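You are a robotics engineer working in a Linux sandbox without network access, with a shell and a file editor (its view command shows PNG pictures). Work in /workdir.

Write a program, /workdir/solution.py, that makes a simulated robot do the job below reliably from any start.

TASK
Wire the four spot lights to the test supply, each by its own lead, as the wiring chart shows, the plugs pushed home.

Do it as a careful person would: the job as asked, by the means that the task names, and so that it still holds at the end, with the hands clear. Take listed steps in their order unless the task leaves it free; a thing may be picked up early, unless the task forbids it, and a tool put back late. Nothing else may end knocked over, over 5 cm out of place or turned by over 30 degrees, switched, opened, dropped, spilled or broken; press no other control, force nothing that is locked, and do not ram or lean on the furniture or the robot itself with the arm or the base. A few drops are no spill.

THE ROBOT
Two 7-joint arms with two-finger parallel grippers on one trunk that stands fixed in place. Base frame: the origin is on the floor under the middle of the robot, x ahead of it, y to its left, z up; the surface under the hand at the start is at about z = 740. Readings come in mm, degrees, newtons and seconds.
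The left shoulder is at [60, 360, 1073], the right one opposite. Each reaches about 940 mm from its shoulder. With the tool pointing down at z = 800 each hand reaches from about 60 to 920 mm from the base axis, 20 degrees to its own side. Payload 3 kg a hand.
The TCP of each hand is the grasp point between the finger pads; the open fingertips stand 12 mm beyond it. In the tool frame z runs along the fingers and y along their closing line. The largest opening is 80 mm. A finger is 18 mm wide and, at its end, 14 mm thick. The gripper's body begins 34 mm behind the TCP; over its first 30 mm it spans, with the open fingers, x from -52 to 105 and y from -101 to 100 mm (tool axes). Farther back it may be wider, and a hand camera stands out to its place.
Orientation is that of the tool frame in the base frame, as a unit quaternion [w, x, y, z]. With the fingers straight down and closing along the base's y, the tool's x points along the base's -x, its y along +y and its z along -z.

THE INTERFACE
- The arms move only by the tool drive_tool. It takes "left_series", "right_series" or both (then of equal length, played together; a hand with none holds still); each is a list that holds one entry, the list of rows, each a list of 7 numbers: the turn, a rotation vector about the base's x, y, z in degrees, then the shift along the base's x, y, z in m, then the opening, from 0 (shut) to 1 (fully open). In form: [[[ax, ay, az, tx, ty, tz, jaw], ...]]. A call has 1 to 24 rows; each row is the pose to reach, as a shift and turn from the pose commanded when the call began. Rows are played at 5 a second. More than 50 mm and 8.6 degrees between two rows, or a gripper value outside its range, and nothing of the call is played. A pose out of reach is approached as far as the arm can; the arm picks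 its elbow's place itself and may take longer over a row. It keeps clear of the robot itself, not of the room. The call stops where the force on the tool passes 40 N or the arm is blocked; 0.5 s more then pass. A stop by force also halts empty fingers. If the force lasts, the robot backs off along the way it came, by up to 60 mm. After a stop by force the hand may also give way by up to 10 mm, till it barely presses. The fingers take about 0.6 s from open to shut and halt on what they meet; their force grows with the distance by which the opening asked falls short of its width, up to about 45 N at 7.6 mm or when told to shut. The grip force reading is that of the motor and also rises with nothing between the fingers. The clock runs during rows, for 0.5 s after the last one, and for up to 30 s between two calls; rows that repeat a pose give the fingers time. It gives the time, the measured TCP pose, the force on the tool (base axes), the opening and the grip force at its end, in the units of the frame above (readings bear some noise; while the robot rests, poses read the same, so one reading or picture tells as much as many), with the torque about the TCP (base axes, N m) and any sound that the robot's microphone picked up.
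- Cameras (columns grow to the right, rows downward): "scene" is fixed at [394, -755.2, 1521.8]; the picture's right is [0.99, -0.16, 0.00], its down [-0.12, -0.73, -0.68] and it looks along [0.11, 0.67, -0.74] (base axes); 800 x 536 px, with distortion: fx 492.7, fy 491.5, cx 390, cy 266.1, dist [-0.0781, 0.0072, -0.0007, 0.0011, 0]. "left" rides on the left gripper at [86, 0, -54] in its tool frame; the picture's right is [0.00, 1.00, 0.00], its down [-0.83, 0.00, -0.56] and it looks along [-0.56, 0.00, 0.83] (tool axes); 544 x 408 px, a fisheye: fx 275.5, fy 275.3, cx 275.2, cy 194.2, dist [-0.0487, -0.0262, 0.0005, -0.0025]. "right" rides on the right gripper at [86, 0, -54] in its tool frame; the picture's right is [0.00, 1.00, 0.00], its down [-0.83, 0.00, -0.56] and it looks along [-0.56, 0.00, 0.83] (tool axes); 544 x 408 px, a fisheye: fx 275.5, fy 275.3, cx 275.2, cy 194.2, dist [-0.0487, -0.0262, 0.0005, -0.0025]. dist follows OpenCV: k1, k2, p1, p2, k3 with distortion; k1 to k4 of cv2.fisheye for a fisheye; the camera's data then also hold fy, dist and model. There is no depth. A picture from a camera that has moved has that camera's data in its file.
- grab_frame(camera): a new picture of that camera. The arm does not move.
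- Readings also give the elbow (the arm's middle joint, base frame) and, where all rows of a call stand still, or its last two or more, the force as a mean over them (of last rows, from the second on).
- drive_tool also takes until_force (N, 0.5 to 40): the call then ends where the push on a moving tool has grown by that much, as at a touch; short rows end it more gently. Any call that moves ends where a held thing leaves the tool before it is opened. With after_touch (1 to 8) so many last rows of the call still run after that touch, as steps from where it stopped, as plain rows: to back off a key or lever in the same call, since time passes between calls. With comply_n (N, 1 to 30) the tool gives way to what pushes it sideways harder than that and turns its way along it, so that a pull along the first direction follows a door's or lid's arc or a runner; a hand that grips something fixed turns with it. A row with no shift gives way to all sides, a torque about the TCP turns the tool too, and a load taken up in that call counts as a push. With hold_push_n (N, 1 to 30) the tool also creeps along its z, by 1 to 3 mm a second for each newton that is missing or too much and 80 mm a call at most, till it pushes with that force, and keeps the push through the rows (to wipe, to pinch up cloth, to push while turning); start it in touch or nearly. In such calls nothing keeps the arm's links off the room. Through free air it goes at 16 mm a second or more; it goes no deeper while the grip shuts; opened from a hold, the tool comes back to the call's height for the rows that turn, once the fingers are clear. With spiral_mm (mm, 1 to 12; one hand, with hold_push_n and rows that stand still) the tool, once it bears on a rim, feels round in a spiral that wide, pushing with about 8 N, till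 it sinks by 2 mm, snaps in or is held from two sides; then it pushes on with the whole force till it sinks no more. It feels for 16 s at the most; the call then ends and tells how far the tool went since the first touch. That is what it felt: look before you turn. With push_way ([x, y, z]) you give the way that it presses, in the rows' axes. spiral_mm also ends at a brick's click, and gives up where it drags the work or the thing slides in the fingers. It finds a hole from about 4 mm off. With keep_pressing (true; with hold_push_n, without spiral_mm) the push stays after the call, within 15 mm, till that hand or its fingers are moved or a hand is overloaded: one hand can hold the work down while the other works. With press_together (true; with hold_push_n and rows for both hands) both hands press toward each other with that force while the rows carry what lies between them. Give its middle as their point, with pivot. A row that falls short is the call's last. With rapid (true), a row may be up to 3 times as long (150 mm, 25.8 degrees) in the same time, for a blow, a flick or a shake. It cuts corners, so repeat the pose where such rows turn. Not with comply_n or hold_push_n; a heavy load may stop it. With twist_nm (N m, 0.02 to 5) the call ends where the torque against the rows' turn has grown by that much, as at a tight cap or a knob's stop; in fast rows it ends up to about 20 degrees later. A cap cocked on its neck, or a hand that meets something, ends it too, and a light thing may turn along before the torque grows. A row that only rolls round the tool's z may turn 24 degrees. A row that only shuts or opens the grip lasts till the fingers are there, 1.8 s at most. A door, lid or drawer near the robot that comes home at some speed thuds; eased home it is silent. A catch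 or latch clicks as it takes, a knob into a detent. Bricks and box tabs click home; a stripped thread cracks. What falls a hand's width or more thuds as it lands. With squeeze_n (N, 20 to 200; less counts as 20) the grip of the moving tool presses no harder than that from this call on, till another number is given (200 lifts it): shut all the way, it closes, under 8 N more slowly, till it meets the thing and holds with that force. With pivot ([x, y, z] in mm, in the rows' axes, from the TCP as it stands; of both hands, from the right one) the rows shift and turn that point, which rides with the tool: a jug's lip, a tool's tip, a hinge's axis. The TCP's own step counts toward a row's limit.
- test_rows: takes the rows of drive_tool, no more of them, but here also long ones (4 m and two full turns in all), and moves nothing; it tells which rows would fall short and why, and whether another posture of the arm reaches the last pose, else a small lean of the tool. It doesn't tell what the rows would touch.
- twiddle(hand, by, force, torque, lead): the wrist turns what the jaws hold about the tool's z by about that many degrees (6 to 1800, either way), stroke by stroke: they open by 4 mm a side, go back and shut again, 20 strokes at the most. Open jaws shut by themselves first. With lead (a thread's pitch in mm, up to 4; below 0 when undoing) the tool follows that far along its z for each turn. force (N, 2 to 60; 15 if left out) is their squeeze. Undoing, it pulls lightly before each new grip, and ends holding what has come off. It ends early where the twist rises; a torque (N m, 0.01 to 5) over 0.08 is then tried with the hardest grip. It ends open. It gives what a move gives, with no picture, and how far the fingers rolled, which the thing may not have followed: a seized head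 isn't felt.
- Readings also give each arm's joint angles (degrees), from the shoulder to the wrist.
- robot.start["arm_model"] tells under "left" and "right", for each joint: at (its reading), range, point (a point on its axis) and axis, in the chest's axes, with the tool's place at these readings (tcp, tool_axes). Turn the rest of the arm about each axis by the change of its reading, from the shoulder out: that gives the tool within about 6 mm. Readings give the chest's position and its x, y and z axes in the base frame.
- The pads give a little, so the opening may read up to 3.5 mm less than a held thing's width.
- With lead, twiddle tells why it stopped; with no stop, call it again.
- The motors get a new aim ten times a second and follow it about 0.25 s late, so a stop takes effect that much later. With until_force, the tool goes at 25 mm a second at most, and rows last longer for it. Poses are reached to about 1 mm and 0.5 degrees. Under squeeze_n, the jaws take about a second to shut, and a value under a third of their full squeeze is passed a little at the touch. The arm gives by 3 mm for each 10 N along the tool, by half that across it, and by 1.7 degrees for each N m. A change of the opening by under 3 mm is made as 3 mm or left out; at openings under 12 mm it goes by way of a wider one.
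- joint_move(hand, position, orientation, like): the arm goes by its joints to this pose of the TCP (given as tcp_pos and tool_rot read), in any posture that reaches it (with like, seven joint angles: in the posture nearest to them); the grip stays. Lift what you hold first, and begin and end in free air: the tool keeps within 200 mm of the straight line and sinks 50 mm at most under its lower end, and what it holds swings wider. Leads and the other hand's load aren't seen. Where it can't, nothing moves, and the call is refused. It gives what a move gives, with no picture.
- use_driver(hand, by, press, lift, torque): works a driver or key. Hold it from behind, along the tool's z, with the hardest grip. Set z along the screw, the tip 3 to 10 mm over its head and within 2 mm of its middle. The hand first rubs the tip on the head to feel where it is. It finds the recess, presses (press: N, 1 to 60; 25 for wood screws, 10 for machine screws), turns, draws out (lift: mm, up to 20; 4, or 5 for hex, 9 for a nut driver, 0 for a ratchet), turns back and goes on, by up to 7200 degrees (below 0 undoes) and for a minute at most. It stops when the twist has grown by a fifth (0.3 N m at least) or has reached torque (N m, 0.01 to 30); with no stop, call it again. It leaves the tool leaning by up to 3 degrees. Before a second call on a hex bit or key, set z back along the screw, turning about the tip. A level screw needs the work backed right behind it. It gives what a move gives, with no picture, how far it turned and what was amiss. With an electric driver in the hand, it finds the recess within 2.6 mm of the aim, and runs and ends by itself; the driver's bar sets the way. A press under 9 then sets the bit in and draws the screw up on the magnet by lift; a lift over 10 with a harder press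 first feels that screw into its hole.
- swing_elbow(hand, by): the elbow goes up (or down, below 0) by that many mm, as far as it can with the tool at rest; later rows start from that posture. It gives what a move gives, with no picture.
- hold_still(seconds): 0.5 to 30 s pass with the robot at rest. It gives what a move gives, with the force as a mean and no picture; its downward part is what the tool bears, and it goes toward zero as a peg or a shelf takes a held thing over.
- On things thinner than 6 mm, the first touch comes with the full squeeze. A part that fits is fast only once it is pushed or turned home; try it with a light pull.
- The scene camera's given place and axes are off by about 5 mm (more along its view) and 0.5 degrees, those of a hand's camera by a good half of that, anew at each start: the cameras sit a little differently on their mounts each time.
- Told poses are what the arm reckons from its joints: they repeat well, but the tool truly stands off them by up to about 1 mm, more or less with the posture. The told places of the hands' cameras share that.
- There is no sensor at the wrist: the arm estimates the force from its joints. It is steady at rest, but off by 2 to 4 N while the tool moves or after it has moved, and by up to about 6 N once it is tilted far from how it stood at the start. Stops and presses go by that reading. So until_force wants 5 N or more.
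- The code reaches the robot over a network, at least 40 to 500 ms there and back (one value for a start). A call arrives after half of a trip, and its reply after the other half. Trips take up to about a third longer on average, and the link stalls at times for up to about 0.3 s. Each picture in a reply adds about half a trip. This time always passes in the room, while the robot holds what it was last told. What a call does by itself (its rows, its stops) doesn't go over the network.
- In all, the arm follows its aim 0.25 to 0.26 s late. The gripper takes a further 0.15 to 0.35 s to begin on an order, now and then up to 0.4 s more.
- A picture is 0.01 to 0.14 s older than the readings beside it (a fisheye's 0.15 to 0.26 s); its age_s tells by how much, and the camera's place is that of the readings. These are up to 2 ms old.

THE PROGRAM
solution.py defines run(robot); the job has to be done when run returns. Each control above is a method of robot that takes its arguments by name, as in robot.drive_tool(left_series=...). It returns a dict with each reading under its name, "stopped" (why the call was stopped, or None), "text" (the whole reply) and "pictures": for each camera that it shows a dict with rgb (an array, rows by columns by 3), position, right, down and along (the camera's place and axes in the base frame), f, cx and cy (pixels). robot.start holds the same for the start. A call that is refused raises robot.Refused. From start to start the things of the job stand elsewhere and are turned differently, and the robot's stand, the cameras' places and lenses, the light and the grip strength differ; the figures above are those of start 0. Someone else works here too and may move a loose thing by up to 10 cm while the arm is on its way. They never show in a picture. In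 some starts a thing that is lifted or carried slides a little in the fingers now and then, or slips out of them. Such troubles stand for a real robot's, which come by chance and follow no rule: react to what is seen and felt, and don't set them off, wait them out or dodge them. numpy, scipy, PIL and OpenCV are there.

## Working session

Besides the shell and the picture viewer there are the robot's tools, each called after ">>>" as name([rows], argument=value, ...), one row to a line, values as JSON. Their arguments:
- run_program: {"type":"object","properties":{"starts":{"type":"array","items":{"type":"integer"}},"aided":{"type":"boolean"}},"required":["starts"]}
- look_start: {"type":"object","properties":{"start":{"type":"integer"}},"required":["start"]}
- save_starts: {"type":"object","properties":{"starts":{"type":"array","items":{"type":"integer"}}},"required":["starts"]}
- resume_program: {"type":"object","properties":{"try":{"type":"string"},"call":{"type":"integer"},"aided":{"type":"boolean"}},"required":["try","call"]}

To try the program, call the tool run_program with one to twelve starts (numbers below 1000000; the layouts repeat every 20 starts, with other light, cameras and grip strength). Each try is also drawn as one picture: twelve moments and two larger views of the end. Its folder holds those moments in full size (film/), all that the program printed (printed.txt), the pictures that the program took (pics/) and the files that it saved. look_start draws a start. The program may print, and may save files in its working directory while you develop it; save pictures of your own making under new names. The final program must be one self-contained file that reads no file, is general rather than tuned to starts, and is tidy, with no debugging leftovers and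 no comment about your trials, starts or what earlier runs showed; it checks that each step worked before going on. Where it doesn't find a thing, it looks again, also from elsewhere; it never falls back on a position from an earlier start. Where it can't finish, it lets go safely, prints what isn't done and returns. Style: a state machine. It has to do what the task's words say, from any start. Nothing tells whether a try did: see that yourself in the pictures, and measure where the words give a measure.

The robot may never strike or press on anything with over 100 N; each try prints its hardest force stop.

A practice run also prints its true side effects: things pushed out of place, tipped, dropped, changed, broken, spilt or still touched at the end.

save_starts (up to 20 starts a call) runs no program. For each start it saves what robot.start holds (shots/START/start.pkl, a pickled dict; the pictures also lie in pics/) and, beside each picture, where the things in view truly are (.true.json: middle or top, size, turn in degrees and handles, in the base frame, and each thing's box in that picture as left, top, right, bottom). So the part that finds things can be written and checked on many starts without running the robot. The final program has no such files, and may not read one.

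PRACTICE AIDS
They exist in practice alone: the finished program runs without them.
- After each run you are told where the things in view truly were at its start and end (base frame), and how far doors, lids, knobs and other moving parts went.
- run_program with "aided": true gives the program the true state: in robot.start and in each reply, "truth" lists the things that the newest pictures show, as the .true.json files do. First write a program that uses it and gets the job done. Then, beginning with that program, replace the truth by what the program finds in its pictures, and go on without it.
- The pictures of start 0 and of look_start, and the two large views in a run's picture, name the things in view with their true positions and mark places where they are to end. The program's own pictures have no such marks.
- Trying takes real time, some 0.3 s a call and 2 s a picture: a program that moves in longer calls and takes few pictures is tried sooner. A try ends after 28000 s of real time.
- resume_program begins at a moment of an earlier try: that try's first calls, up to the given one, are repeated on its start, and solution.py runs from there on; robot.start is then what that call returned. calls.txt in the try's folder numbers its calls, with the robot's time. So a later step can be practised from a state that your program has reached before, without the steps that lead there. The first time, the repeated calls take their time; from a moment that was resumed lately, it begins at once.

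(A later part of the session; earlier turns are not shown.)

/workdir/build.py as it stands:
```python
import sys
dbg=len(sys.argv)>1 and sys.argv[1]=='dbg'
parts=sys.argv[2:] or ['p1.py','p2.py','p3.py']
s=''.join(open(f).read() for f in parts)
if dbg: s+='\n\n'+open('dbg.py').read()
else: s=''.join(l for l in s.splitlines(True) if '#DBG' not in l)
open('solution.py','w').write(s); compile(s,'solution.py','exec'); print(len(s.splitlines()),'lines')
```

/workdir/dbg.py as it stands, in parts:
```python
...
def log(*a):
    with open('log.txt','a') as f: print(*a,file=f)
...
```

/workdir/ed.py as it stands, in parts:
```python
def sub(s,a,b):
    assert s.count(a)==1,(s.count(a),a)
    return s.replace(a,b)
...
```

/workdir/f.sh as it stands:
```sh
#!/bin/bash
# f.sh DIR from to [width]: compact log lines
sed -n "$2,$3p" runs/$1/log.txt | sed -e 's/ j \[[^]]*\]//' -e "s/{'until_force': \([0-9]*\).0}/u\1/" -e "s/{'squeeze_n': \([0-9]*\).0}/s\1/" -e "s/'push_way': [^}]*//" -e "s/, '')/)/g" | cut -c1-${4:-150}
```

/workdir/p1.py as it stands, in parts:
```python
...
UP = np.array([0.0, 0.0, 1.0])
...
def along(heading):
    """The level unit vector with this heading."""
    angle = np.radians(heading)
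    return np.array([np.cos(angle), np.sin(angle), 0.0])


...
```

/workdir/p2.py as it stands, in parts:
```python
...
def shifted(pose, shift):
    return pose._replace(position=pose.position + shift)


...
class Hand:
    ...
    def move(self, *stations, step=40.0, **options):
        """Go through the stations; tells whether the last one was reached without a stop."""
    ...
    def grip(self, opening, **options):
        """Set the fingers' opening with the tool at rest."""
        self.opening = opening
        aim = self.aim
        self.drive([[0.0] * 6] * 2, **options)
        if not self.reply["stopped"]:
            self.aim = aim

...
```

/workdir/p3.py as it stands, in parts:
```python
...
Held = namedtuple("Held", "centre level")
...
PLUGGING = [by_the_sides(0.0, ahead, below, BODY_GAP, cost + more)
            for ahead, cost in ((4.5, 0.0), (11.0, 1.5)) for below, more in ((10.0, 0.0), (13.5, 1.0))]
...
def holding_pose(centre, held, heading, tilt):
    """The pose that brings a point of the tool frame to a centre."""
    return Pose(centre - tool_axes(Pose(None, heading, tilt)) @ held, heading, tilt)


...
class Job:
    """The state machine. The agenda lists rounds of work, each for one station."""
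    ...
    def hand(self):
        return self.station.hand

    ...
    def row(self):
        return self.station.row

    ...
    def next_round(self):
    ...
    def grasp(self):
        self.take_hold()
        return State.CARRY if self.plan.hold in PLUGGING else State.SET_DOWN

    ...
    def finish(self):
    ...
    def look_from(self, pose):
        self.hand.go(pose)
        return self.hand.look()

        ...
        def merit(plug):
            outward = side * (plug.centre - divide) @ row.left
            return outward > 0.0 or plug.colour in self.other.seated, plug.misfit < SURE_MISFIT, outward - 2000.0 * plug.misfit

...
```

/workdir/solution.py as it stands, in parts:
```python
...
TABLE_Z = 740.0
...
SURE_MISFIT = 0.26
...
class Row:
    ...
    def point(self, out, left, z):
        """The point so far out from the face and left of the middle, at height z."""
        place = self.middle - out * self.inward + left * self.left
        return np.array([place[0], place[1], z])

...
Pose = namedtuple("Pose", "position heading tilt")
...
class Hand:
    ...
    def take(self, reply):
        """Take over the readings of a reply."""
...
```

```bash
cd /workdir && sed -n 1,330p p3.py
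```

```text
# ---------------------------------------------------------------- grasps

# An upright block on the table: half is half of its length and width.
Box = namedtuple("Box", "centre heading half top")

# A way to hold a plug: the tool's turn from the plug's heading, its tilt, the plug's centre in
# the tool frame, the opening to come with, the gap once shut, and how much it is disliked.
Hold = namedtuple("Hold", "turn tilt centre opening gap cost")
Grasp = namedtuple("Grasp", "cost plug hold pose")

# A plug in the fingers: its centre in the tool frame, and the tool's tilt at which it is level.
Held = namedtuple("Held", "centre level")

WORK_TILT = 20.0
HOVER = 45.0
CARRY_Z = SOCKET_Z + 32.0
FREE_Z = TABLE_Z + 145.0
HIGH_Z = TABLE_Z + 205.0

# The gaps of fingers that have shut on a plug's body, and on its pin or its relief.
BODY_GAP = 11.5, 14.8
THIN_GAP = 1.0, 9.0


def by_the_sides(turn, ahead, below, gap, cost):
    centre = np.array([ahead, 0.0, -below]) @ tool_axes(Pose(None, 0.0, WORK_TILT))
    return Hold(turn, WORK_TILT, tuple(centre), 25.0, gap, cost)


# Holds that leave the pin free: low or above the neighbouring cables, forward or farther back.
PLUGGING = [by_the_sides(0.0, ahead, below, BODY_GAP, cost + more)
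            for ahead, cost in ((4.5, 0.0), (11.0, 1.5)) for below, more in ((10.0, 0.0), (13.5, 1.0))]

# Holds for moving a plug to a better place. Pinched by its ends, above the pin and the relief,
# it can be taken from the very foot of a housing, where the hand is too wide for any other hold.
MOVING = ([Hold(turn + skew, tilt, (0.0, 0.0, 15.9), 38.0, (24.0, 29.5), 1.0 + abs(tilt) / 12.0 + (skew / 7.0) ** 2)
           for turn in (-90.0, 90.0) for skew in (-15.0, -7.0, 0.0, 7.0, 15.0) for tilt in (-22, 20, 30, 41, 47)]
          + [by_the_sides(turn, ahead, 11.0, BODY_GAP, 2.0 + abs(ahead) / 8.0)
             for turn in (0.0, 180.0) for ahead in (-8.0, 0.0, 8.0)]
          + [by_the_sides(0.0, 26.0, 10.0, THIN_GAP, 5.0), by_the_sides(180.0, -18.0, 10.0, THIN_GAP, 5.0)])


def hand_points(opening):
    """Points on the outside of the fingers, the gripper's body and the camera, in the tool frame."""
    fingers = [(x, side * (opening / 2.0 + y), z) for side in (-1, 1) for x in (-9, 0, 9)
               for y, z in ((0, 12), (7, 12), (14, 12), (14, 0), (26, -8), (26, -22))]
    body = [(side * x, y, z) for side in (-1, 1) for x, z in ((21, -35), (32, -65), (32, -100))
            for y in np.linspace(-102, 102, 18)]
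    camera = [(x, y, z) for y in (-22, -11, 0, 11, 22)
              for x, z in ((-53, -41), (-53, -88), (79, -60), (90, -55), (101, -50), (114, -68))]
    return np.array(fingers + body + camera, float)


def clearance(points, boxes):
    """The least distance of the points from the boxes."""
    return min(np.maximum((abs((points - box.centre) @ attitude(box.heading))[:, :2] - box.half).max(1),
                          points[:, 2] - box.top).min() for box in boxes)


def holding_pose(centre, held, heading, tilt):
    """The pose that brings a point of the tool frame to a centre."""
    return Pose(centre - tool_axes(Pose(None, heading, tilt)) @ held, heading, tilt)


def backed(pose, distance):
    """The pose drawn back along the fingers."""
    return shifted(pose, -distance * tool_axes(pose)[:, 2])


def room_at(pose, opening, boxes):
    """The hand's least distance from the boxes on its way in to a pose."""
    outline = hand_points(opening) @ tool_axes(pose).T
    return clearance(np.vstack([backed(pose, back).position + outline for back in (0.0, 10.0, HOVER)]), boxes)


def lead_cost(plug, hold, pose):
    """How much other leads hamper a grasp: on the fingers' tracks, between the fingers or over the plug's nose."""
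    view, axes = plug.view, tool_axes(pose)
    others = foreign(view, plug.colour)
    track = np.arange(hold.gap[1] / 2.0 + 1.0, hold.opening / 2.0 + 14.0, 2.0)
    tips = grid(pose.position + 12.0 * axes[:, 2], axes[:, 0], axes[:, 1], range(-9, 10, 2), np.r_[track, -track])
    on_tracks = view.sample(others, tips) * (0.15 + ramp(tips[..., 2] - TABLE_Z, 8.0, 4.0))
    top = plug.centre + 9.0 * UP
    middle = pose.position + axes[:, 2] * (top - pose.position)[2] / axes[2, 2]
    jaws = grid(middle, along(pose.heading), axes[:, 1], range(-12, 13), np.linspace(-0.7, 0.7, 11) * hold.gap[1])
    forward, left = along(plug.heading), along(plug.heading + 90.0)
    nose = np.vstack([grid(top, forward, left, range(14), [-4, 0, 4]),
                      grid(plug.centre + 2.0 * UP, forward, left, range(16, 24), [-0.5, 0, 0.5])])
    return (50.0 * on_tracks.mean() + 60.0 * view.sample(others, jaws).mean()
            + 40.0 * view.sample(others, nose).mean() * (hold in PLUGGING))


def plan_grasps(plug, holds, boxes, hand):
    """The grasps of a plug that keep clear of the boxes, each with its cost."""
    grasps = []
    for hold in holds:
        heading = wrap(plug.heading + hold.turn, MID_HEADING * hand.side)
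        pose = holding_pose(plug.centre, hold.centre, heading, hold.tilt)
        hover, room = backed(pose, HOVER), room_at(pose, hold.opening, boxes)
        if room > 2.0 and hand.can_take(hover):
            strain = tool_axes(pose)[0, 2] + 9.0 * (hand.reach(hover) < EASY_REACH)
            cost = hold.cost + strain + lead_cost(plug, hold, pose) + 0.6 * max(0.0, 7.0 - room)
            grasps.append(Grasp(cost, plug, hold, pose))
    return grasps


def free_spots(views, row, start, anchor, tried):
    """Places for a plug, best first.

    They are bare, near the row and the start but not on a place already tried, and no farther
    from the lead's anchor than the start, since a stretched lead draws its plug back.
    """
    outs, lefts = np.arange(70.0, 330.0, 2.0), row.local(start)[1] + np.arange(-170.0, 171.0, 2.0)
    points = grid(row.point(0.0, 0.0, TABLE_Z + 4.0), -row.inward, row.left, outs, lefts)
    way = np.linalg.norm(points - start, axis=2)
    taken = np.max([view.sample(sure, points) for view in views for sure in view.colours.values()], axis=0)
    taken[way < 16.0] = 0.0
    taken += 0.15 * ~np.any([view.shows(points) for view in views], axis=0)
    stretch = np.linalg.norm(points - anchor, axis=2) - np.linalg.norm(start - anchor)
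    cost = (12.0 * cv2.blur(taken, (27, 29)) + 12.0 * cv2.blur(taken, (25, 11))
            + 0.006 * outs[:, None] + 0.008 * way + 0.05 * np.maximum(stretch, 0.0)
            + sum(1.5 * (np.linalg.norm(points - place, axis=2) < 30.0) for place in (start, *tried)))
    usable = np.flatnonzero((outs > 136.0) & (outs < 290.0))[::3]
    return points[usable, ::3].reshape(-1, 3)[np.argsort(cost[usable, ::3], axis=None)] + 7.0 * UP


# ---------------------------------------------------------------- the job

class State(Enum):
    NEXT_ROUND = auto()
    SURVEY = auto()
    READ_CHART = auto()
    CLEAR = auto()
    CHOOSE = auto()
    APPROACH = auto()
    GRASP = auto()
    SET_DOWN = auto()
    CARRY = auto()
    INSERT = auto()
    PRESS = auto()
    RELEASE = auto()
    VERIFY = auto()
    RECOVER = auto()
    FINISH = auto()
    DONE = auto()


MAX_PICKS = 12
MAX_HOVERS = 4
MAX_SETBACKS = 30

# How far a seated plug may seem to stand out, and how much farther than just after it was pushed home.
MAX_PROUD = 2.3
MAX_CREEP = 0.9

# How far beyond the outermost socket plugs are sought.
SEARCH_MARGIN = 175.0

# From where the plugs are sought: out from the row, outward from its middle, the tool's turn.
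LOOKOUTS = [(170.0, 0.0, 90.0), (170.0, -110.0, 90.0), (170.0, 110.0, 90.0), (90.0, 0.0, 180.0), (230.0, 0.0, 150.0)]


class Station:
    """A hand and the row of sockets that it serves.

    By the leads' colours, it keeps: the socket to use; for a seated plug, how far out it first seemed
    from each viewpoint; the seated plugs not known to be home; and what has been tried with each plug.
    """

    def __init__(self, name, hand, housing, scan):
        self.name = name
        self.hand = hand
        self.housing = housing
        self.scan = scan
        self.row = None
        self.pictures = []
        self.sockets = {}
        self.seated = {}
        self.loose = set()
        self.picks = Counter()
        self.failed = defaultdict(list)
        self.spots = defaultdict(list)

    def open_leads(self):
        return [colour for colour in self.sockets if colour not in self.seated and self.picks[colour] < MAX_PICKS]

    def housing_box(self):
        row, housing = self.row, self.housing
        half = housing.depth / 2.0, row.offsets[0] + housing.overhang
        return Box(row.point(-half[0], 0.0, 0.0), row.heading, half, TABLE_Z + housing.height)

    def plug_boxes(self):
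        return [Box(self.row.sockets[self.sockets[colour]] - 17.0 * self.row.inward, self.row.heading,
                    (17.0, 7.0), SOCKET_Z + 7.0) for colour in self.seated]


class Job:
    """The state machine. The agenda lists rounds of work, each for one station."""

    def __init__(self, robot):
        self.robot = robot
        self.supply = Station("supply", Hand(robot, "left"), SUPPLY, (40.0, 170.0))
        self.lamps = Station("lamp", Hand(robot, "right"), LAMPS, (-330.0, -200.0))
        self.agenda = [(self.supply, State.SURVEY), (self.lamps, State.SURVEY), (self.lamps, State.READ_CHART),
                       (self.lamps, State.CLEAR), (self.supply, State.CHOOSE), (self.lamps, State.CHOOSE),
                       (self.lamps, State.VERIFY), (self.supply, State.VERIFY)]
        self.station, self.other, self.round = self.lamps, self.supply, State.NEXT_ROUND
        self.tries = 0
        self.setbacks = 0
        self.failed_in = None
        self.views = []
        self.plugs = []
        self.laid = None
        self.in_the_way = False
        self.plan = None
        self.hovers = 0
        self.held = None

    @property
    def hand(self):
        return self.station.hand

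    @property
    def row(self):
        return self.station.row

    def run(self):
        state = State.NEXT_ROUND
        while state is not State.DONE:
            log("==", state.name, self.station.name, self.plan and self.plan.plug.colour)  #DBG
            try:
                state = getattr(self, state.name.lower())()
            except (Setback, self.robot.Refused) as setback:
                log("!! SETBACK in", state.name, setback)  #DBG
                print(f"{state.name.lower()}: {setback}")
                self.setbacks += 1
                self.failed_in = state
                state = State.RECOVER if self.setbacks < MAX_SETBACKS else State.FINISH

    # ------------------------------------------------------------ states

    def next_round(self):
        if not self.agenda:
            return State.FINISH
        if self.agenda[0][0] is not self.station:
            self.park(self.hand)
            self.station, self.other = self.other, self.station
        self.round = self.agenda.pop(0)[1]
        self.tries = 0
        return self.round

    def survey(self):
        """Find the station's sockets, first from afar and then closely from several sides."""
        station, hand, side = self.station, self.hand, self.hand.side
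        self.tries += 1
        if self.tries > 4:
            return State.FINISH
        x, outward = ((480.0, 0.0), (400.0, -50.0), (520.0, 90.0), (450.0, -130.0))[self.tries - 1]
        views = [self.look_from(Pose(np.array([x, y + side * outward, TABLE_Z + 180.0]), side * 180.0, -10.0))
                 for y in station.scan]
        guesses = guess_rows(views, station.housing, self.other.row)
        if not guesses:
            raise Setback(f"no {station.name} sockets in sight")
        row = guesses[0]
        aside = 0.45 * side * row.offsets[0]
        close = [self.look_from(Pose(row.point(70.0, left, TABLE_Z + 130.0), row.heading + side * 180.0, -15.0))
                 for left in (-aside, aside)]
        if not any(np.linalg.norm(guess.middle - row.middle) < 20.0 for guess in guess_rows(close, station.housing)):
            raise Setback(f"the {station.name} sockets are not where they seemed")
        for left, height, turn, tilt in ((0.0, 140.0, 90.0, 15.0), (aside, 95.0, 0.0, 30.0), (-aside, 95.0, 0.0, 30.0)):
            close.append(self.look_from(Pose(row.point(135.0, left, TABLE_Z + height), row.heading + side * turn, tilt)))
        fit = calibrate([view.picture for view in close], row)
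        if fit is None:
            raise Setback(f"the views of the {station.name} sockets disagree")
        station.row, hand.mount = fit
        station.pictures = [view.picture for view in views + close[:2]]
        hand.travel(Pose(row.point(135.0, 0.0, HIGH_Z), row.heading + side * 90.0, 10.0))
        return State.NEXT_ROUND

    def read_chart(self):
        """Tell from the chart and the lamps which socket each end of each lead belongs in."""
        hand, row = self.hand, self.row
        self.tries += 1
        if self.tries > 4:
            return State.FINISH
        out, left = ((95.0, 140.0), (120.0, 60.0), (70.0, 200.0), (130.0, -20.0))[self.tries - 1]
        view = self.look_from(Pose(row.point(out, left, TABLE_Z + 280.0), row.heading + hand.side * 180.0, -40.0))
        self.station.pictures.append(view.picture)
        chart = read_chart(view, row)
        finishes = read_lamps([View(picture, hand.mount) for picture in self.station.pictures], row)
        if chart is None or finishes is None:
            raise Setback("the chart or the lamps could not be read")
        for output, (colour, finish) in enumerate(chart):
            self.supply.sockets[colour] = output
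            self.lamps.sockets[colour] = finishes.index(finish)
        log("chart", chart, finishes)  #DBG
        return State.NEXT_ROUND

    def clear(self):
        """Move plugs away from the foot of the lamps, where their leads could push them into a gap."""
        plugs = [plug for plug in self.search() if self.row.local(plug.centre)[0] < 35.0]
        self.plan, self.in_the_way = self.best_grasp(plugs, MOVING), True
        return State.APPROACH if self.plan else State.NEXT_ROUND

    def choose(self):
        """Choose the plug just laid down, or else the one nearest the sockets, whose lead sweeps over no other.

        A plug that has been handled again and again waits for the others. One that would end up
        beneath the chosen lead is moved away first.
        """
        station, row, colours = self.station, self.row, self.station.open_leads()
        if not colours:
            return State.NEXT_ROUND
        plugs = sorted(self.search(), key=lambda plug: (station.picks[plug.colour] // 4, plug.colour != self.laid,
                                                        row.local(plug.centre)[0]))
        self.in_the_way = False
        grasps = [grasp for grasp in map(self.grasp_for, plugs) if grasp]
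        if not grasps:
            station.picks.update(3 * colours)
            raise Setback("no plug in sight can be taken")
        chosen = min(grasps, key=lambda grasp: max(grasp.cost, 12.0))
        socket = row.sockets[station.sockets[chosen.plug.colour]]
        beneath = [plug for plug in plugs if chosen.hold in PLUGGING and plug is not chosen.plug
                   and row.local(plug.centre)[0] < 100.0 and self.hand.side * (plug.centre - socket) @ row.left < 90.0]
        first = self.best_grasp(beneath, MOVING, 15.0)
        self.plan, self.in_the_way = first or chosen, first is not None
        return State.APPROACH
```

```bash
cd /workdir && sed -n 331,660p p3.py; cat dbg.py
```

```text
    def approach(self):
        """Hover over the plug, look again and plan anew; hover again if that asks for another attitude."""
        hand, planned, colour = self.hand, self.plan, self.plan.plug.colour
        self.station.picks[colour] += self.hovers == 0
        self.hovers += 1
        hand.opening = planned.hold.opening
        self.hover_over(planned.pose)
        view, place = hand.look(), planned.plug.centre
        near = grid(place + 3.0 * UP, along(0), along(90), np.arange(-60, 61), np.arange(-60, 61))
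        seen = [plug for name in HUES for plug in find_plugs(view, name, near) if self.row.local(plug.centre)[0] > 4.0]
        self.plugs = seen + [plug for plug in self.plugs if plug.colour not in {other.colour for other in seen}]
        again = [plug for plug in seen if plug.colour == colour and np.linalg.norm(plug.centre - place) < 30.0]
        log("hover", [(p.centre.round(1).tolist(), round(wrap(p.heading)), round(p.misfit, 2), (p.centre - planned.plug.centre).round(1).tolist(), near_truth(p.colour, p.centre)) for p in again])  #DBG
        if not again:
            raise Setback(f"the {colour} plug is not where it was")
        grasp = self.grasp_for(again[0])
        if grasp is None or self.hovers > MAX_HOVERS:
            raise Setback(f"no good hold on the {colour} plug")
        self.plan = grasp
        if (grasp.hold.opening != hand.opening or grasp.hold.tilt != planned.hold.tilt
                or abs(grasp.pose.heading - hand.pose.heading) > 30.0):
            return State.APPROACH
        hand.feel_to(backed(grasp.pose, 24.0))
        return State.GRASP

    def grasp(self):
        self.take_hold()
        return State.CARRY if self.plan.hold in PLUGGING else State.SET_DOWN

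    def set_down(self):
        """Lay the held plug on a free spot."""
        hand, down = self.hand, self.choose_spot()
        lift = max(hand.position[2], down.position[2] + 30.0)
        self.carry_through(raised(hand.pose, lift), raised(down, lift))
        hand.move(down, step=10.0, until_force=TOUCH_FORCE)
        self.laid = None if self.in_the_way else self.plan.plug.colour
        self.let_go()
        return self.round

    def carry(self):
        """Bring the plug in front of its socket and see how it sits in the fingers."""
        hand, row, colour = self.hand, self.row, self.plan.plug.colour
        near = [raised(shifted(self.seat(), -out * row.inward), CARRY_Z) for out in (110.0, 60.0)]
        self.carry_through(raised(hand.pose, CARRY_Z - 25.0), raised(self.above(hand.pose), CARRY_Z), *near)
        seen = measure_held(hand.look(), colour, hand.position + hand.axes @ self.held.centre, hand.pose.heading)
        if seen is None:
            raise Setback(f"the {colour} plug sits badly in the fingers")
        centre, pitch = seen
        self.held = Held((centre - hand.position) @ hand.axes * [1.0, 0.0, 1.0], WORK_TILT - pitch)
        before = shifted(self.seat(), -(PIN_LENGTH + 6.0) * row.inward)
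        self.carry_through(raised(before, CARRY_Z), before, step=12.0)
        return State.INSERT

    def insert(self):
        """Push the plug straight in till it snaps; if the pin bears on the rim, feel for the hole."""
        hand, row, seat, colour = self.hand, self.row, self.seat(), self.plan.plug.colour
        start, snapped = shifted(seat, (hand.position - seat.position) @ row.inward * row.inward), False
        for spiral in (0.0, 4.0, 8.0):
            if spiral:
                hand.drive([[0.0] * 6] * 3, hold_push_n=10.0, spiral_mm=spiral, push_way=row.inward.tolist())
                start, snapped = hand.pose, hand.heard("snap")
            short = self.push(start)
            if snapped or hand.heard("snap"):
                return State.RELEASE
            if short < PIN_LENGTH / 2.0:
                self.station.loose.add(colour)
                return State.RELEASE
        raise Setback(f"the {colour} plug does not go in")

    def press(self):
        """Take hold of a plug that stands in its socket and push it home."""
        colour = self.plan.plug.colour
        self.station.picks[colour] += 1
        self.hand.opening = self.plan.hold.opening
        self.hover_over(self.plan.pose)
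        self.take_hold()
        self.push(self.hand.pose)
        self.station.loose.discard(colour)
        return State.RELEASE

    def release(self):
        """Let go of the plug and see how it stands."""
        colour = self.plan.plug.colour
        self.station.seated[colour] = {}
        self.let_go()
        if not self.hand.at_ease():
            self.hand.travel(self.lookout(*LOOKOUTS[0]))
        return State.PRESS if self.needs_pressing(colour) else self.round

    def verify(self):
        """Look at every plug of the station once more, and go back to those that have come out."""
        self.hand.travel(self.lookout(*LOOKOUTS[0]))
        for colour in sorted(self.station.seated, key=self.station.sockets.get):
            if self.needs_pressing(colour):
                return State.PRESS
        if self.station.open_leads():
            self.agenda = [(self.station, State.CHOOSE), (self.lamps, State.VERIFY), (self.supply, State.VERIFY)]
        return State.NEXT_ROUND

    def recover(self):
        """Get clear after a setback, laying down what the hand holds, and take the round up again."""
        hand = self.hand
        hand.take(self.robot.hold_still(seconds=0.5))
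        if self.plan:
            self.station.failed[self.plan.plug.colour].append(self.plan.hold)
        if self.is_holding() and self.failed_in in (State.CARRY, State.INSERT):
            if self.row.local(hand.position)[0] < 60.0:
                hand.move(shifted(hand.pose, -25.0 * self.row.inward), step=8.0, until_force=PULL_FORCE)
            return State.SET_DOWN
        self.abandon()
        return self.round

    def finish(self):
        for step in (self.abandon, lambda: self.park(self.hand)):
            try:
                step()
            except (Setback, self.robot.Refused) as setback:
                print(setback)
        missing = [f"the {colour} lead at the {station.name}" for station in (self.supply, self.lamps)
                   for colour in HUES if colour not in station.seated or colour in station.loose]
        print("Not plugged in: " + ", ".join(missing) if missing else "All four lamps are wired as the chart shows.")
        log("END t", self.hand.reply["t"], "setbacks", self.setbacks, dict(self.supply.picks), dict(self.lamps.picks), missing)  #DBG
        return State.DONE

    # ------------------------------------------------------------ looking

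    def look_from(self, pose):
        self.hand.go(pose)
        return self.hand.look()

    def lookout(self, out, outward, turn):
        row, side = self.row, self.hand.side
        place = row.point(out, side * (outward + row.offsets[0] - 75.0), HIGH_Z)
        return Pose(place, row.heading + side * turn, WORK_TILT if turn < 120.0 else 0.0)

    def search(self):
        """Look over the table, from more places if need be, for this station's end of each open lead."""
        hand, row, side = self.hand, self.row, self.hand.side
        area = grid(row.point(0.0, 0.0, LYING_Z + 3.0), -row.inward, side * row.left,
                    np.arange(370), np.arange(-330, row.offsets[0] + SEARCH_MARGIN))
        divide = (self.supply.row.middle + self.lamps.row.middle) / 2.0
        colours = self.station.open_leads()

        def merit(plug):
            outward = side * (plug.centre - divide) @ row.left
            return outward > 0.0 or plug.colour in self.other.seated, plug.misfit < SURE_MISFIT, outward - 2000.0 * plug.misfit

        self.plan, self.hovers, self.views, found = None, 0, [], []
        hand.opening = 25.0
        for place in LOOKOUTS:
            hand.travel(self.lookout(*place))
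            self.views.append(hand.look())
            found += [plug for colour in colours for plug in find_plugs(self.views[-1], colour, area)
                      if row.local(plug.centre)[0] > 4.0]
            self.plugs = distinct(found)
            ends = [max((plug for plug in self.plugs if plug.colour == colour), key=merit, default=None) for colour in colours]
            ends = [plug for plug in ends if plug]
            log("found", [(p.colour, np.round(row.local(p.centre)[:2]).tolist(), round(wrap(p.heading)), round(p.misfit, 2), near_truth(p.colour, p.centre)) for p in self.plugs])  #DBG
            if sum(all(merit(plug)[:2]) for plug in ends) == len(colours):
                break
        return [plug for plug in ends if merit(plug)[0]] or ends

    def needs_pressing(self, colour):
        """Look at a seated plug. If it has gone, its lead is open again; if it is loose, plan to press it."""
        station, row, side, index = self.station, self.row, self.hand.side, self.station.sockets[colour]
        for out in (50.0, 100.0):
            place = row.point(out, row.offsets[index] - side * 50.0, FREE_Z)
            view = self.look_from(Pose(place, row.heading + side * 90.0, WORK_TILT))
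            proud = fit_seated(view, colour, row, index)
            if proud is not None:
                break
        else:
            del station.seated[colour]
            station.loose.discard(colour)
            return False
        log("creep", station.name, colour, "%.2f" % (proud - station.seated[colour].get(out, np.nan)))  #DBG
        if proud > min(MAX_PROUD, station.seated[colour].setdefault(out, proud) + MAX_CREEP):
            station.loose.add(colour)
        if colour not in station.loose or station.picks[colour] >= MAX_PICKS:
            return False
        hold = min(PLUGGING, key=station.failed[colour].count)
        plug = Plug(colour, row.sockets[index] - (PLUG_HALF[0] + proud) * row.inward, row.heading, 0.0, view)
        self.plan = Grasp(0.0, plug, hold, holding_pose(plug.centre, hold.centre, row.heading, hold.tilt))
        return True

    # ------------------------------------------------------------ planning

    def obstacles(self, plug):
        """The housings and all other plugs."""
        fixed = [box for station in (self.supply, self.lamps) for box in (station.housing_box(), *station.plug_boxes())]
        half = PLUG_HALF[0] + PIN_LENGTH, PLUG_HALF[1]
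        return fixed + [Box(other.centre, other.heading, half, LYING_Z + PLUG_HALF[2])
                        for other in self.plugs if other.colour != plug.colour]

    def best_grasp(self, plugs, holds, limit=np.inf):
        """The easiest grasp, preferring holds that have not failed and, the longer it hovers, the hand's attitude."""
        now, grasps = self.hand.pose, []
        for plug in plugs:
            for grasp in plan_grasps(plug, holds, self.obstacles(plug), self.hand):
                change = abs(grasp.pose.heading - now.heading) + 3.0 * abs(grasp.pose.tilt - now.tilt)
                failed = sum(2.0 if hold == grasp.hold else 1.0 for hold in self.station.failed[plug.colour]
                             if hold.tilt == grasp.hold.tilt and abs(hold.turn - grasp.hold.turn) < 45.0)
                dislike = 1.2 * failed + change * (0.2 + self.hovers ** 2) / 70.0
                grasps.append(grasp._replace(cost=grasp.cost + dislike))
        best = min((grasp for grasp in grasps if grasp.cost < limit), key=lambda grasp: grasp.cost, default=None)
        if best and self.plan: log("plan", best.plug.colour, "cost %.1f" % best.cost, best.hold.turn, best.hold.tilt, np.round(best.hold.centre).tolist())  #DBG
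        return best

    def grasp_for(self, plug):
        """A grasp to plug the plug in with, if there is a good one, else one to move it first.

        The more often the plug has been handled, the less good that grasp has to be.
        """
        if self.in_the_way:
            return self.best_grasp([plug], MOVING)
        limit = 6.0 + self.station.picks[plug.colour]
        return self.best_grasp([plug], PLUGGING, limit) or self.best_grasp([plug], MOVING + PLUGGING)

    def choose_spot(self):
        """The pose that lays the held plug where it is easy to take, pointing to the hand's own side."""
        hand, row, (_, plug, hold, _), side = self.hand, self.row, self.plan, self.hand.side
        heading = wrap(row.heading + side * 95.0 + hold.turn, MID_HEADING * side)
        heading = np.clip(heading, MID_HEADING * side - HEADING_SWING, MID_HEADING * side + HEADING_SWING)
        anchor = self.other.row.sockets[self.other.sockets[plug.colour]] - 40.0 * self.other.row.inward
        boxes, tried = self.obstacles(plug), self.station.spots[plug.colour]
        for spot in free_spots(self.views, row, plug.centre, anchor, tried):
            down = holding_pose(spot, self.held.centre, heading, self.held.level)
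            later = holding_pose(spot - 4.0 * UP, PLUGGING[0].centre, row.heading + side * 100.0, WORK_TILT)
            if (min(hand.reach(backed(pose, HOVER)) for pose in (down, later)) > EASY_REACH + 10.0
                    and min(room_at(down, hold.opening, boxes), room_at(later, PLUGGING[0].opening, boxes)) > 12.0):
                tried.append(spot)
                log("spot", np.round(row.local(spot)).tolist())  #DBG
                return down
        raise Setback(f"no free spot for the {plug.colour} plug")

    def seat(self):
        """The tool's pose when the held plug is home."""
        row = self.row
        centre = row.sockets[self.station.sockets[self.plan.plug.colour]] - PLUG_HALF[0] * row.inward
        return holding_pose(centre, self.held.centre, row.heading, self.held.level)

    # ------------------------------------------------------------ handling

    def above(self, pose):
        """A pose in free air over this one, not so near the robot that the elbow would have to fold too far."""
        out = self.row.local(pose.position)[0] if self.row else 0.0
        return raised(shifted(pose, max(out - 150.0, 0.0) * along(0)), max(FREE_Z, pose.position[2]))

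    def hover_over(self, pose):
        """Come down to a hover short of a pose, with the camera in front of the housing."""
        hand, hover = self.hand, backed(pose, HOVER)
        out = self.row.local(hover.position + tool_axes(hover) @ CAMERA)[0]
        hover = shifted(hover, min(out - 8.0, 0.0) * self.row.inward)
        rise = [self.above(hand.pose)] if hand.position[2] < FREE_Z - 5.0 else []
        hand.go(*rise, self.above(hover))
        hand.feel_to(hover)

    def take_hold(self):
        """Come down on the plug and shut the fingers, firmly only once they are known to have just the plug."""
        hand, (_, plug, hold, pose) = self.hand, self.plan
        hand.move(pose, step=8.0, until_force=TOUCH_FORCE)
        if np.linalg.norm(hand.position - pose.position) > 4.5:
            raise Setback(f"the fingers did not get down to the {plug.colour} plug")
        hand.grip(0.0, squeeze_n=LIGHT_SQUEEZE)
        self.check_grip()
        hand.grip(hand.gap + 3.5, squeeze_n=FULL_SQUEEZE)
        hand.grip(0.0)
        self.check_grip()
        level = hold.tilt if hold.turn % 180.0 == 0.0 else 0.0
        self.held = Held((plug.centre - hand.position) @ hand.axes * [1.0, 0.0, 1.0], level)

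    def push(self, start):
        """Push the held plug toward its seat along the line through a pose; tells by how much it stays short."""
        hand, inward, seat = self.hand, self.row.inward, self.seat()
        hand.move(shifted(start, ((seat.position - start.position) @ inward + 18.0) * inward),
                  step=2.0, until_force=PUSH_FORCE)
        self.check_grip()
        log("short %.1f" % ((seat.position - hand.position) @ inward))  #DBG
        return (seat.position - hand.position) @ inward

    def is_holding(self):
        return self.held is not None and self.hand.gap > self.plan.hold.gap[0]

    def check_grip(self):
        low, high = self.plan.hold.gap
        if not low < self.hand.gap < high:
            raise Setback(f"the {self.plan.plug.colour} plug is not properly between the fingers")

    def carry_through(self, *stations, **options):
        """Carry the plug; once its lead is plugged in, stop if that pulls."""
        if self.plan.plug.colour in self.other.seated:
            options["until_force"] = PULL_FORCE
        arrived = self.hand.move(*stations, **options)
        self.check_grip()
        if not arrived:
            raise Setback(f"the {self.plan.plug.colour} plug could not be carried")

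    def let_go(self):
        """Open the fingers a little and rise into free air."""
        hand = self.hand
        if self.plan and hand.opening == 0.0:
            hand.grip(max(self.plan.hold.opening, hand.gap + 8.0))
        self.plan = self.held = None
        if hand.position[2] < FREE_Z - 5.0:
            back = backed(hand.pose, 30.0)
            hand.move(back, self.above(back), step=25.0)

    def abandon(self):
        """Lower what the hand holds to the table just where it is, and let go."""
        if self.is_holding():
            low = min(self.hand.position[2], self.plan.pose.position[2] + 6.0)
            self.hand.move(raised(self.hand.pose, low), step=10.0, until_force=TOUCH_FORCE)
        self.let_go()

    @staticmethod
    def park(hand):
        place = np.array([400.0, 420.0 if hand.side > 0 else -560.0, TABLE_Z + 260.0])
        hand.travel(Pose(place, hand.side * 90.0, 10.0))


def run(robot):
    Job(robot).run()
import time as _time, pickle as _pickle
_T0=_time.time(); _N=[0]; TRUTH={}
np.set_printoptions(linewidth=200,suppress=True,legacy='1.25') if np.__version__[0]=='2' else np.set_printoptions(linewidth=200,suppress=True)
def log(*a):
    with open('log.txt','a') as f: print(*a,file=f)
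def trace(h,o):
    r=h.reply; st=r['stopped']
    if st: st='TOUCH' if 'as much as was asked' in st else st[:110]
    ex=[l for l in r['text'].split('\n') if l.startswith(('heard','the '))]
    log('  .%s t%.0f'%(h.name[0],r['t']),h.position.round(1).tolist(),'h%.1f t%.1f'%h.pose[1:],'F',np.round(r[h.name+'_force']).astype(int).tolist(),'g',h.gap,'N%.0f'%r[h.name+'_grip_force'],'j',h.joints.round().astype(int).tolist(),'e%.0f'%(h.side*np.cross(h.position-h.shoulder,r[h.name+'_elbow']-h.shoulder)[2]/np.hypot(*(h.position-h.shoulder)[:2])),o or '',st or '',ex or '')
def shot(h,r):
    _N[0]+=1; p=r['pictures'][h.name]; T=r.get('truth')
    if T is not None:
        T=T['things'] if isinstance(T,dict) else T; TRUTH['now']=[t for t in T if 'plug' in t['name']]
    with open('v%03d.pkl'%_N[0],'wb') as f: _pickle.dump(dict(picture=p,mount=h.mount,hand=h.name,pos=h.position,axes=h.axes,gap=h.gap,truth=T),f)
    log('  shot',_N[0],h.name)
def near_truth(colour,c):
    P=[t for t in TRUTH.get('now',[]) if t['name'].startswith(colour)]
    if not P: return ''
    t=min(P,key=lambda t:np.linalg.norm(np.array(t['centre'])-c)); return 'T%s%s'%(str((np.array(t['centre'])-c).round(1).tolist()).replace(' ',''),'' if t['tilt']==90 else ' tilt%s'%t['tilt'])
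```

```bash
cd /workdir; awk 'length>120 && !/#DBG/ {print FILENAME": "FNR": "length}' p1.py p2.py p3.py; python3 -m pyflakes --version; python3 -m flake8 --version; python3 -m pycodestyle --version; cat ed.py sm.sh g.sh f.sh
```

```text
p3.py: 273: 121
p3.py: 476: 127
p3.py: 486: 127
def sub(s,a,b):
    assert s.count(a)==1,(s.count(a),a)
    return s.replace(a,b)
def between(s,a,b,new):
    i=s.index(a); j=s.index(b,i); return s[:i]+new+s[j:]
#!/bin/bash
# sm.sh RUN : one line summary + setbacks per start
for d in runs/$1_start*; do echo "$(basename $d): $(grep '^END' $d/log.txt | sed -e "s/'//g" | cut -c1-200)"; grep -n -E '^!!|pop' $d/log.txt | cut -c1-150 | head -${2:-6}; done
#!/bin/bash
# g.sh DIR from to : story of a run
sed -n "$2,$3p" runs/$1/log.txt | grep -E "^(==|!!|found|spot|plan|  shot|short|held)|pop|limit" | grep -v -E "== (GRASP|CARRY|INSERT|CHOOSE|SET_DOWN|RECOVER|NEXT|RELEASE|APPROACH)" | sed -e 's/ j \[[^]]*\]//' -e "s/, '')/)/g" -e 's/  shot /#/' -e 's/ right$//' -e 's/ left$//' -e 's/\.0\b//g' -e "s/'//g" -e 's/== //' -e 's/, /,/g' -e 's/ bleed.*//' | cut -c1-130 | tr '\n' '|'; echo
#!/bin/bash
# f.sh DIR from to [width]: compact log lines
sed -n "$2,$3p" runs/$1/log.txt | sed -e 's/ j \[[^]]*\]//' -e "s/{'until_force': \([0-9]*\).0}/u\1/" -e "s/{'squeeze_n': \([0-9]*\).0}/s\1/" -e "s/'push_way': [^}]*//" -e "s/, '')/)/g" | cut -c1-${4:-150}
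python3.13: No module named pyflakes
python3.13: No module named flake8
python3.13: No module named pycodestyle
```

```bash
cd /workdir && ls runs | tail -12; ls runs/025_start171 | head; cat runs/025_start171/printed.txt; grep -c . runs/025_start171/calls.txt; grep -h "creep\|^short" runs/025_*/log.txt | awk '{print $1,$NF}' | grep -v nan | sort -k1,1 -k2,2n | awk '{a[$1]=a[$1]" "$2} END{for(k in a) print k, a[k]}'
```

```text
024_start157
024_start158
024_start159
024_start164
025_start132
025_start160
025_start161
025_start162
025_start163
025_start165
025_start171
025_start172
calls.txt
film
film.png
log.txt
pics
printed.txt
solution.py
v001.pkl
v002.pkl
v003.pkl
All four lamps are wired as the chart shows.
352
short  -1.3 -1.1 -0.8 -0.6 -0.5 -0.5 -0.5 -0.5 -0.5 -0.4 -0.4 -0.4 -0.3 -0.3 -0.3 -0.3 -0.3 -0.3 -0.1 -0.1 -0.1 -0.1 -0.1 -0.1 -0.1 -0.1 -0.1 -0.1 -0.1 -0.0 -0.0 -0.0 -0.0 0.0 0.0 0.0 0.0 0.0 0.1 0.1 0.1 0.1 0.1 0.1 0.1 0.1 0.2 0.2 0.2 0.2 0.3 0.3 0.4 0.4 0.4 0.4 0.4 0.4 0.4 0.4 0.5 0.5 0.9 1.4 2.0
creep  -0.99 -0.46 -0.33 -0.32 -0.30 -0.29 -0.28 -0.26 -0.24 -0.22 -0.22 -0.21 -0.20 -0.19 -0.18 -0.18 -0.17 -0.16 -0.14 -0.13 -0.12 -0.10 -0.09 -0.06 -0.05 -0.01 -0.00 0.01 0.02 0.02 0.03 0.05 0.05 0.06 0.06 0.07 0.07 0.10 0.11 0.11 0.11 0.12 0.13 0.13 0.13 0.14 0.16 0.17 0.18 0.18 0.18 0.19 0.21 0.25 0.32 0.33 0.36 0.44 0.51 0.52 0.54 0.55 0.59 0.72
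```

```bash
cd /workdir && cp solution.py bak_0800.py && cat > e_tidy.py <<'EOF'
from ed import *
s=open('p3.py').read()
s=sub(s,'''        for left, height, turn, tilt in ((0.0, 140.0, 90.0, 15.0), (aside, 95.0, 0.0, 30.0), (-aside, 95.0, 0.0, 30.0)):
            close.append(self.look_from(Pose(row.point(135.0, left, TABLE_Z + height), row.heading + side * turn, tilt)))
''','''        close.append(self.look_from(Pose(row.point(135.0, 0.0, TABLE_Z + 140.0), row.heading + side * 90.0, 15.0)))
        close += [self.look_from(Pose(row.point(135.0, left, TABLE_Z + 95.0), row.heading, 30.0))
                  for left in (aside, -aside)]
''')
s=sub(s,'''        def merit(plug):
            outward = side * (plug.centre - divide) @ row.left
            return outward > 0.0 or plug.colour in self.other.seated, plug.misfit < SURE_MISFIT, outward - 2000.0 * plug.misfit
''','''        def merit(plug):
            """Whether it is this station's end, whether it is clearly seen, and a tie-break."""
            outward = side * (plug.centre - divide) @ row.left
            ours = outward > 0.0 or plug.colour in self.other.seated
            return ours, plug.misfit < SURE_MISFIT, outward - 2000.0 * plug.misfit
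''')
s=sub(s,'''            ends = [max((plug for plug in self.plugs if plug.colour == colour), key=merit, default=None) for colour in colours]
            ends = [plug for plug in ends if plug]
''','''            ends = list({plug.colour: plug for plug in sorted(self.plugs, key=merit)}.values())
''')
s=sub(s,'''        """Choose the plug just laid down, or else the one nearest the sockets, whose lead sweeps over no other.

        A plug that has been handled again and again waits for the others. One that would end up
        beneath the chosen lead is moved away first.
        """
''','''        """Choose the next plug among those that are easy to take.

        The plug just laid down comes first, then the one nearest the sockets, whose lead sweeps over
        no other; one that has been handled again and again waits. A plug that would end up beneath
        the chosen lead is moved away beforehand.
        """
''')
s=sub(s,'''    def next_round(self):
''','''    def next_round(self):
        """Begin the next round of the agenda, with the other hand parked."""
''')
s=sub(s,'''    def grasp(self):
''','''    def grasp(self):
        """Take the plug, either to plug it in or to move it."""
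''')
s=sub(s,'''    def finish(self):
''','''    def finish(self):
        """Let go, park the hand and tell what is not done."""
''')
open('p3.py','w').write(s)
EOF
python3 e_tidy.py && python3 build.py && cat > lint.py <<'EOF'
import ast,re,sys,builtins
src=open('solution.py').read(); t=ast.parse(src)
for i,l in enumerate(src.splitlines(),1):
    if len(l)>120: print('long',i,len(l))
    if l!=l.rstrip(): print('trailing',i)
for w in ('log\(','trace\(','shot\(','near_truth','truth','open\(','DBG','pickle'):
    for m in re.finditer(r'(?<![\w.])'+w,src): print('left',w,src[:m.start()].count('\n')+1)
defs=set()
for n in ast.walk(t):
    if isinstance(n,(ast.FunctionDef,ast.ClassDef)): defs.add(n.name)
    if isinstance(n,ast.Name) and isinstance(n.ctx,ast.Store): defs.add(n.id)
    if isinstance(n,ast.Attribute) and isinstance(n.ctx,ast.Store): defs.add(n.attr)
    if isinstance(n,ast.alias): defs.add((n.asname or n.name).split('.')[0])
    if isinstance(n,ast.arg): defs.add(n.arg)
    if isinstance(n,ast.ExceptHandler) and n.name: defs.add(n.name)
used={n.id for n in ast.walk(t) if isinstance(n,ast.Name) and isinstance(n.ctx,ast.Load)}|{n.attr for n in ast.walk(t) if isinstance(n,ast.Attribute) and isinstance(n.ctx,ast.Load)}
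print('unused',sorted(defs-used))
print('undefined',sorted({n.id for n in ast.walk(t) if isinstance(n,ast.Name) and isinstance(n.ctx,ast.Load)}-defs-set(dir(builtins))))
for f in ast.walk(t):
    if isinstance(f,ast.FunctionDef):
        st={n.id for n in ast.walk(f) if isinstance(n,ast.Name) and isinstance(n.ctx,ast.Store)}|{a.arg for a in f.args.args}
        ld={n.id for n in ast.walk(f) if isinstance(n,ast.Name) and isinstance(n.ctx,ast.Load)}
        if st-ld-{'_','self'}: print('unused local',f.name,st-ld-{'_'})
EOF
python3 lint.py 2>/dev/null
```

```text
1232 lines
unused ['_', '__init__', 'approach', 'carry', 'choose', 'clear', 'insert', 'next_round', 'press', 'recover', 'release', 'set_down', 'survey', 'verify']
undefined []
```

```bash
cd /workdir && cat > fault.py <<'EOF'


# ---- fault injection (development only)
import random as _random
_F=dict(n=0,plan={},now=None)
_take=Job.take_hold; _carry=Job.carry_through; _approach=Job.approach; _insert=Job.insert; _init=Job.__init__
def _i(self,robot):
    _init(self,robot)
    _F['rng']=_random.Random(int(abs(robot.start['left_tcp_pos'][0]*10+robot.start['right_tcp_pos'][1]*1000)))
    kinds=['drop_lift','drop_far','drop_front','low','lowpitch','ahead','moved','drop_move']
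    _F['rng'].shuffle(kinds); _F['kinds']=kinds
Job.__init__=_i
def _drop(self):
    log('!! FAULT drop',_F['now'],self.plan.plug.colour,self.hand.position.round())
    h=self.hand; h.grip(22.0); h.grip(0.0); _F['now']=None
def _a(self):
    if self.hovers==0:
        _F['n']+=1
        if _F['n']%2==0 and _F['kinds'] and _F['now'] is None: _F['now']=_F['kinds'].pop()
        if _F['now']=='moved':
            a=_F['rng'].uniform(0,6.28); d=np.array([-abs(np.cos(a)),np.sin(a),0])*_F['rng'].uniform(25,70); log('!! FAULT moved',d.round())
            p=self.plan; self.plan=p._replace(plug=p.plug._replace(centre=p.plug.centre+d),pose=shifted(p.pose,d)); _F['now']=None
    return _approach(self)
Job.approach=_a
def _t(self):
    p=self.plan; _F['c']=0
    if _F['now'] in('low','lowpitch','ahead') and p.hold in PLUGGING and p.plug.centre[2]<760:
        k=_F['now']; _F['now']=None; log('!! FAULT',k,p.plug.colour)
        d={'low':3.5*UP,'lowpitch':2*UP,'ahead':-5*along(p.pose.heading)}[k]; dt=-8.0 if k=='lowpitch' else 0.0
        pose=holding_pose(p.plug.centre+d,p.hold.centre,p.pose.heading,p.pose.tilt-dt)
        self.plan=p._replace(pose=pose); _take(self); self.plan=p
        self.held=Held(np.array(p.hold.centre),p.hold.tilt)
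    else: _take(self)
Job.take_hold=_t
def _c(self,*st,**o):
    _F['c']+=1; k=_F['now']; plugging=self.plan.hold in PLUGGING
    if _F['c']==1 and (k=='drop_lift' or k=='drop_move' and not plugging):
        self.hand.move(st[0]); _drop(self); st=st[1:]
    elif _F['c']==1 and k in('drop_far','drop_move') and plugging:
        self.hand.move(*st[:-1]); _drop(self); st=st[-1:]
    elif _F['c']==2 and k=='drop_front' and plugging:
        self.hand.move(st[0]); _drop(self); st=st[1:]
    return _carry(self,*st,**o)
Job.carry_through=_c
EOF
cat > build.py <<'EOF'
import sys
mode=sys.argv[1] if len(sys.argv)>1 else ''
s=''.join(open(f).read() for f in ['p1.py','p2.py','p3.py'])
if mode: s+='\n\n'+open('dbg.py').read()
else: s=''.join(l for l in s.splitlines(True) if '#DBG' not in l)
if mode=='fault': s+=open('fault.py').read()
open('solution.py','w').write(s); compile(s,'solution.py','exec'); print(len(s.splitlines()),'lines')
EOF
python3 build.py fault
```

```text
1315 lines
```

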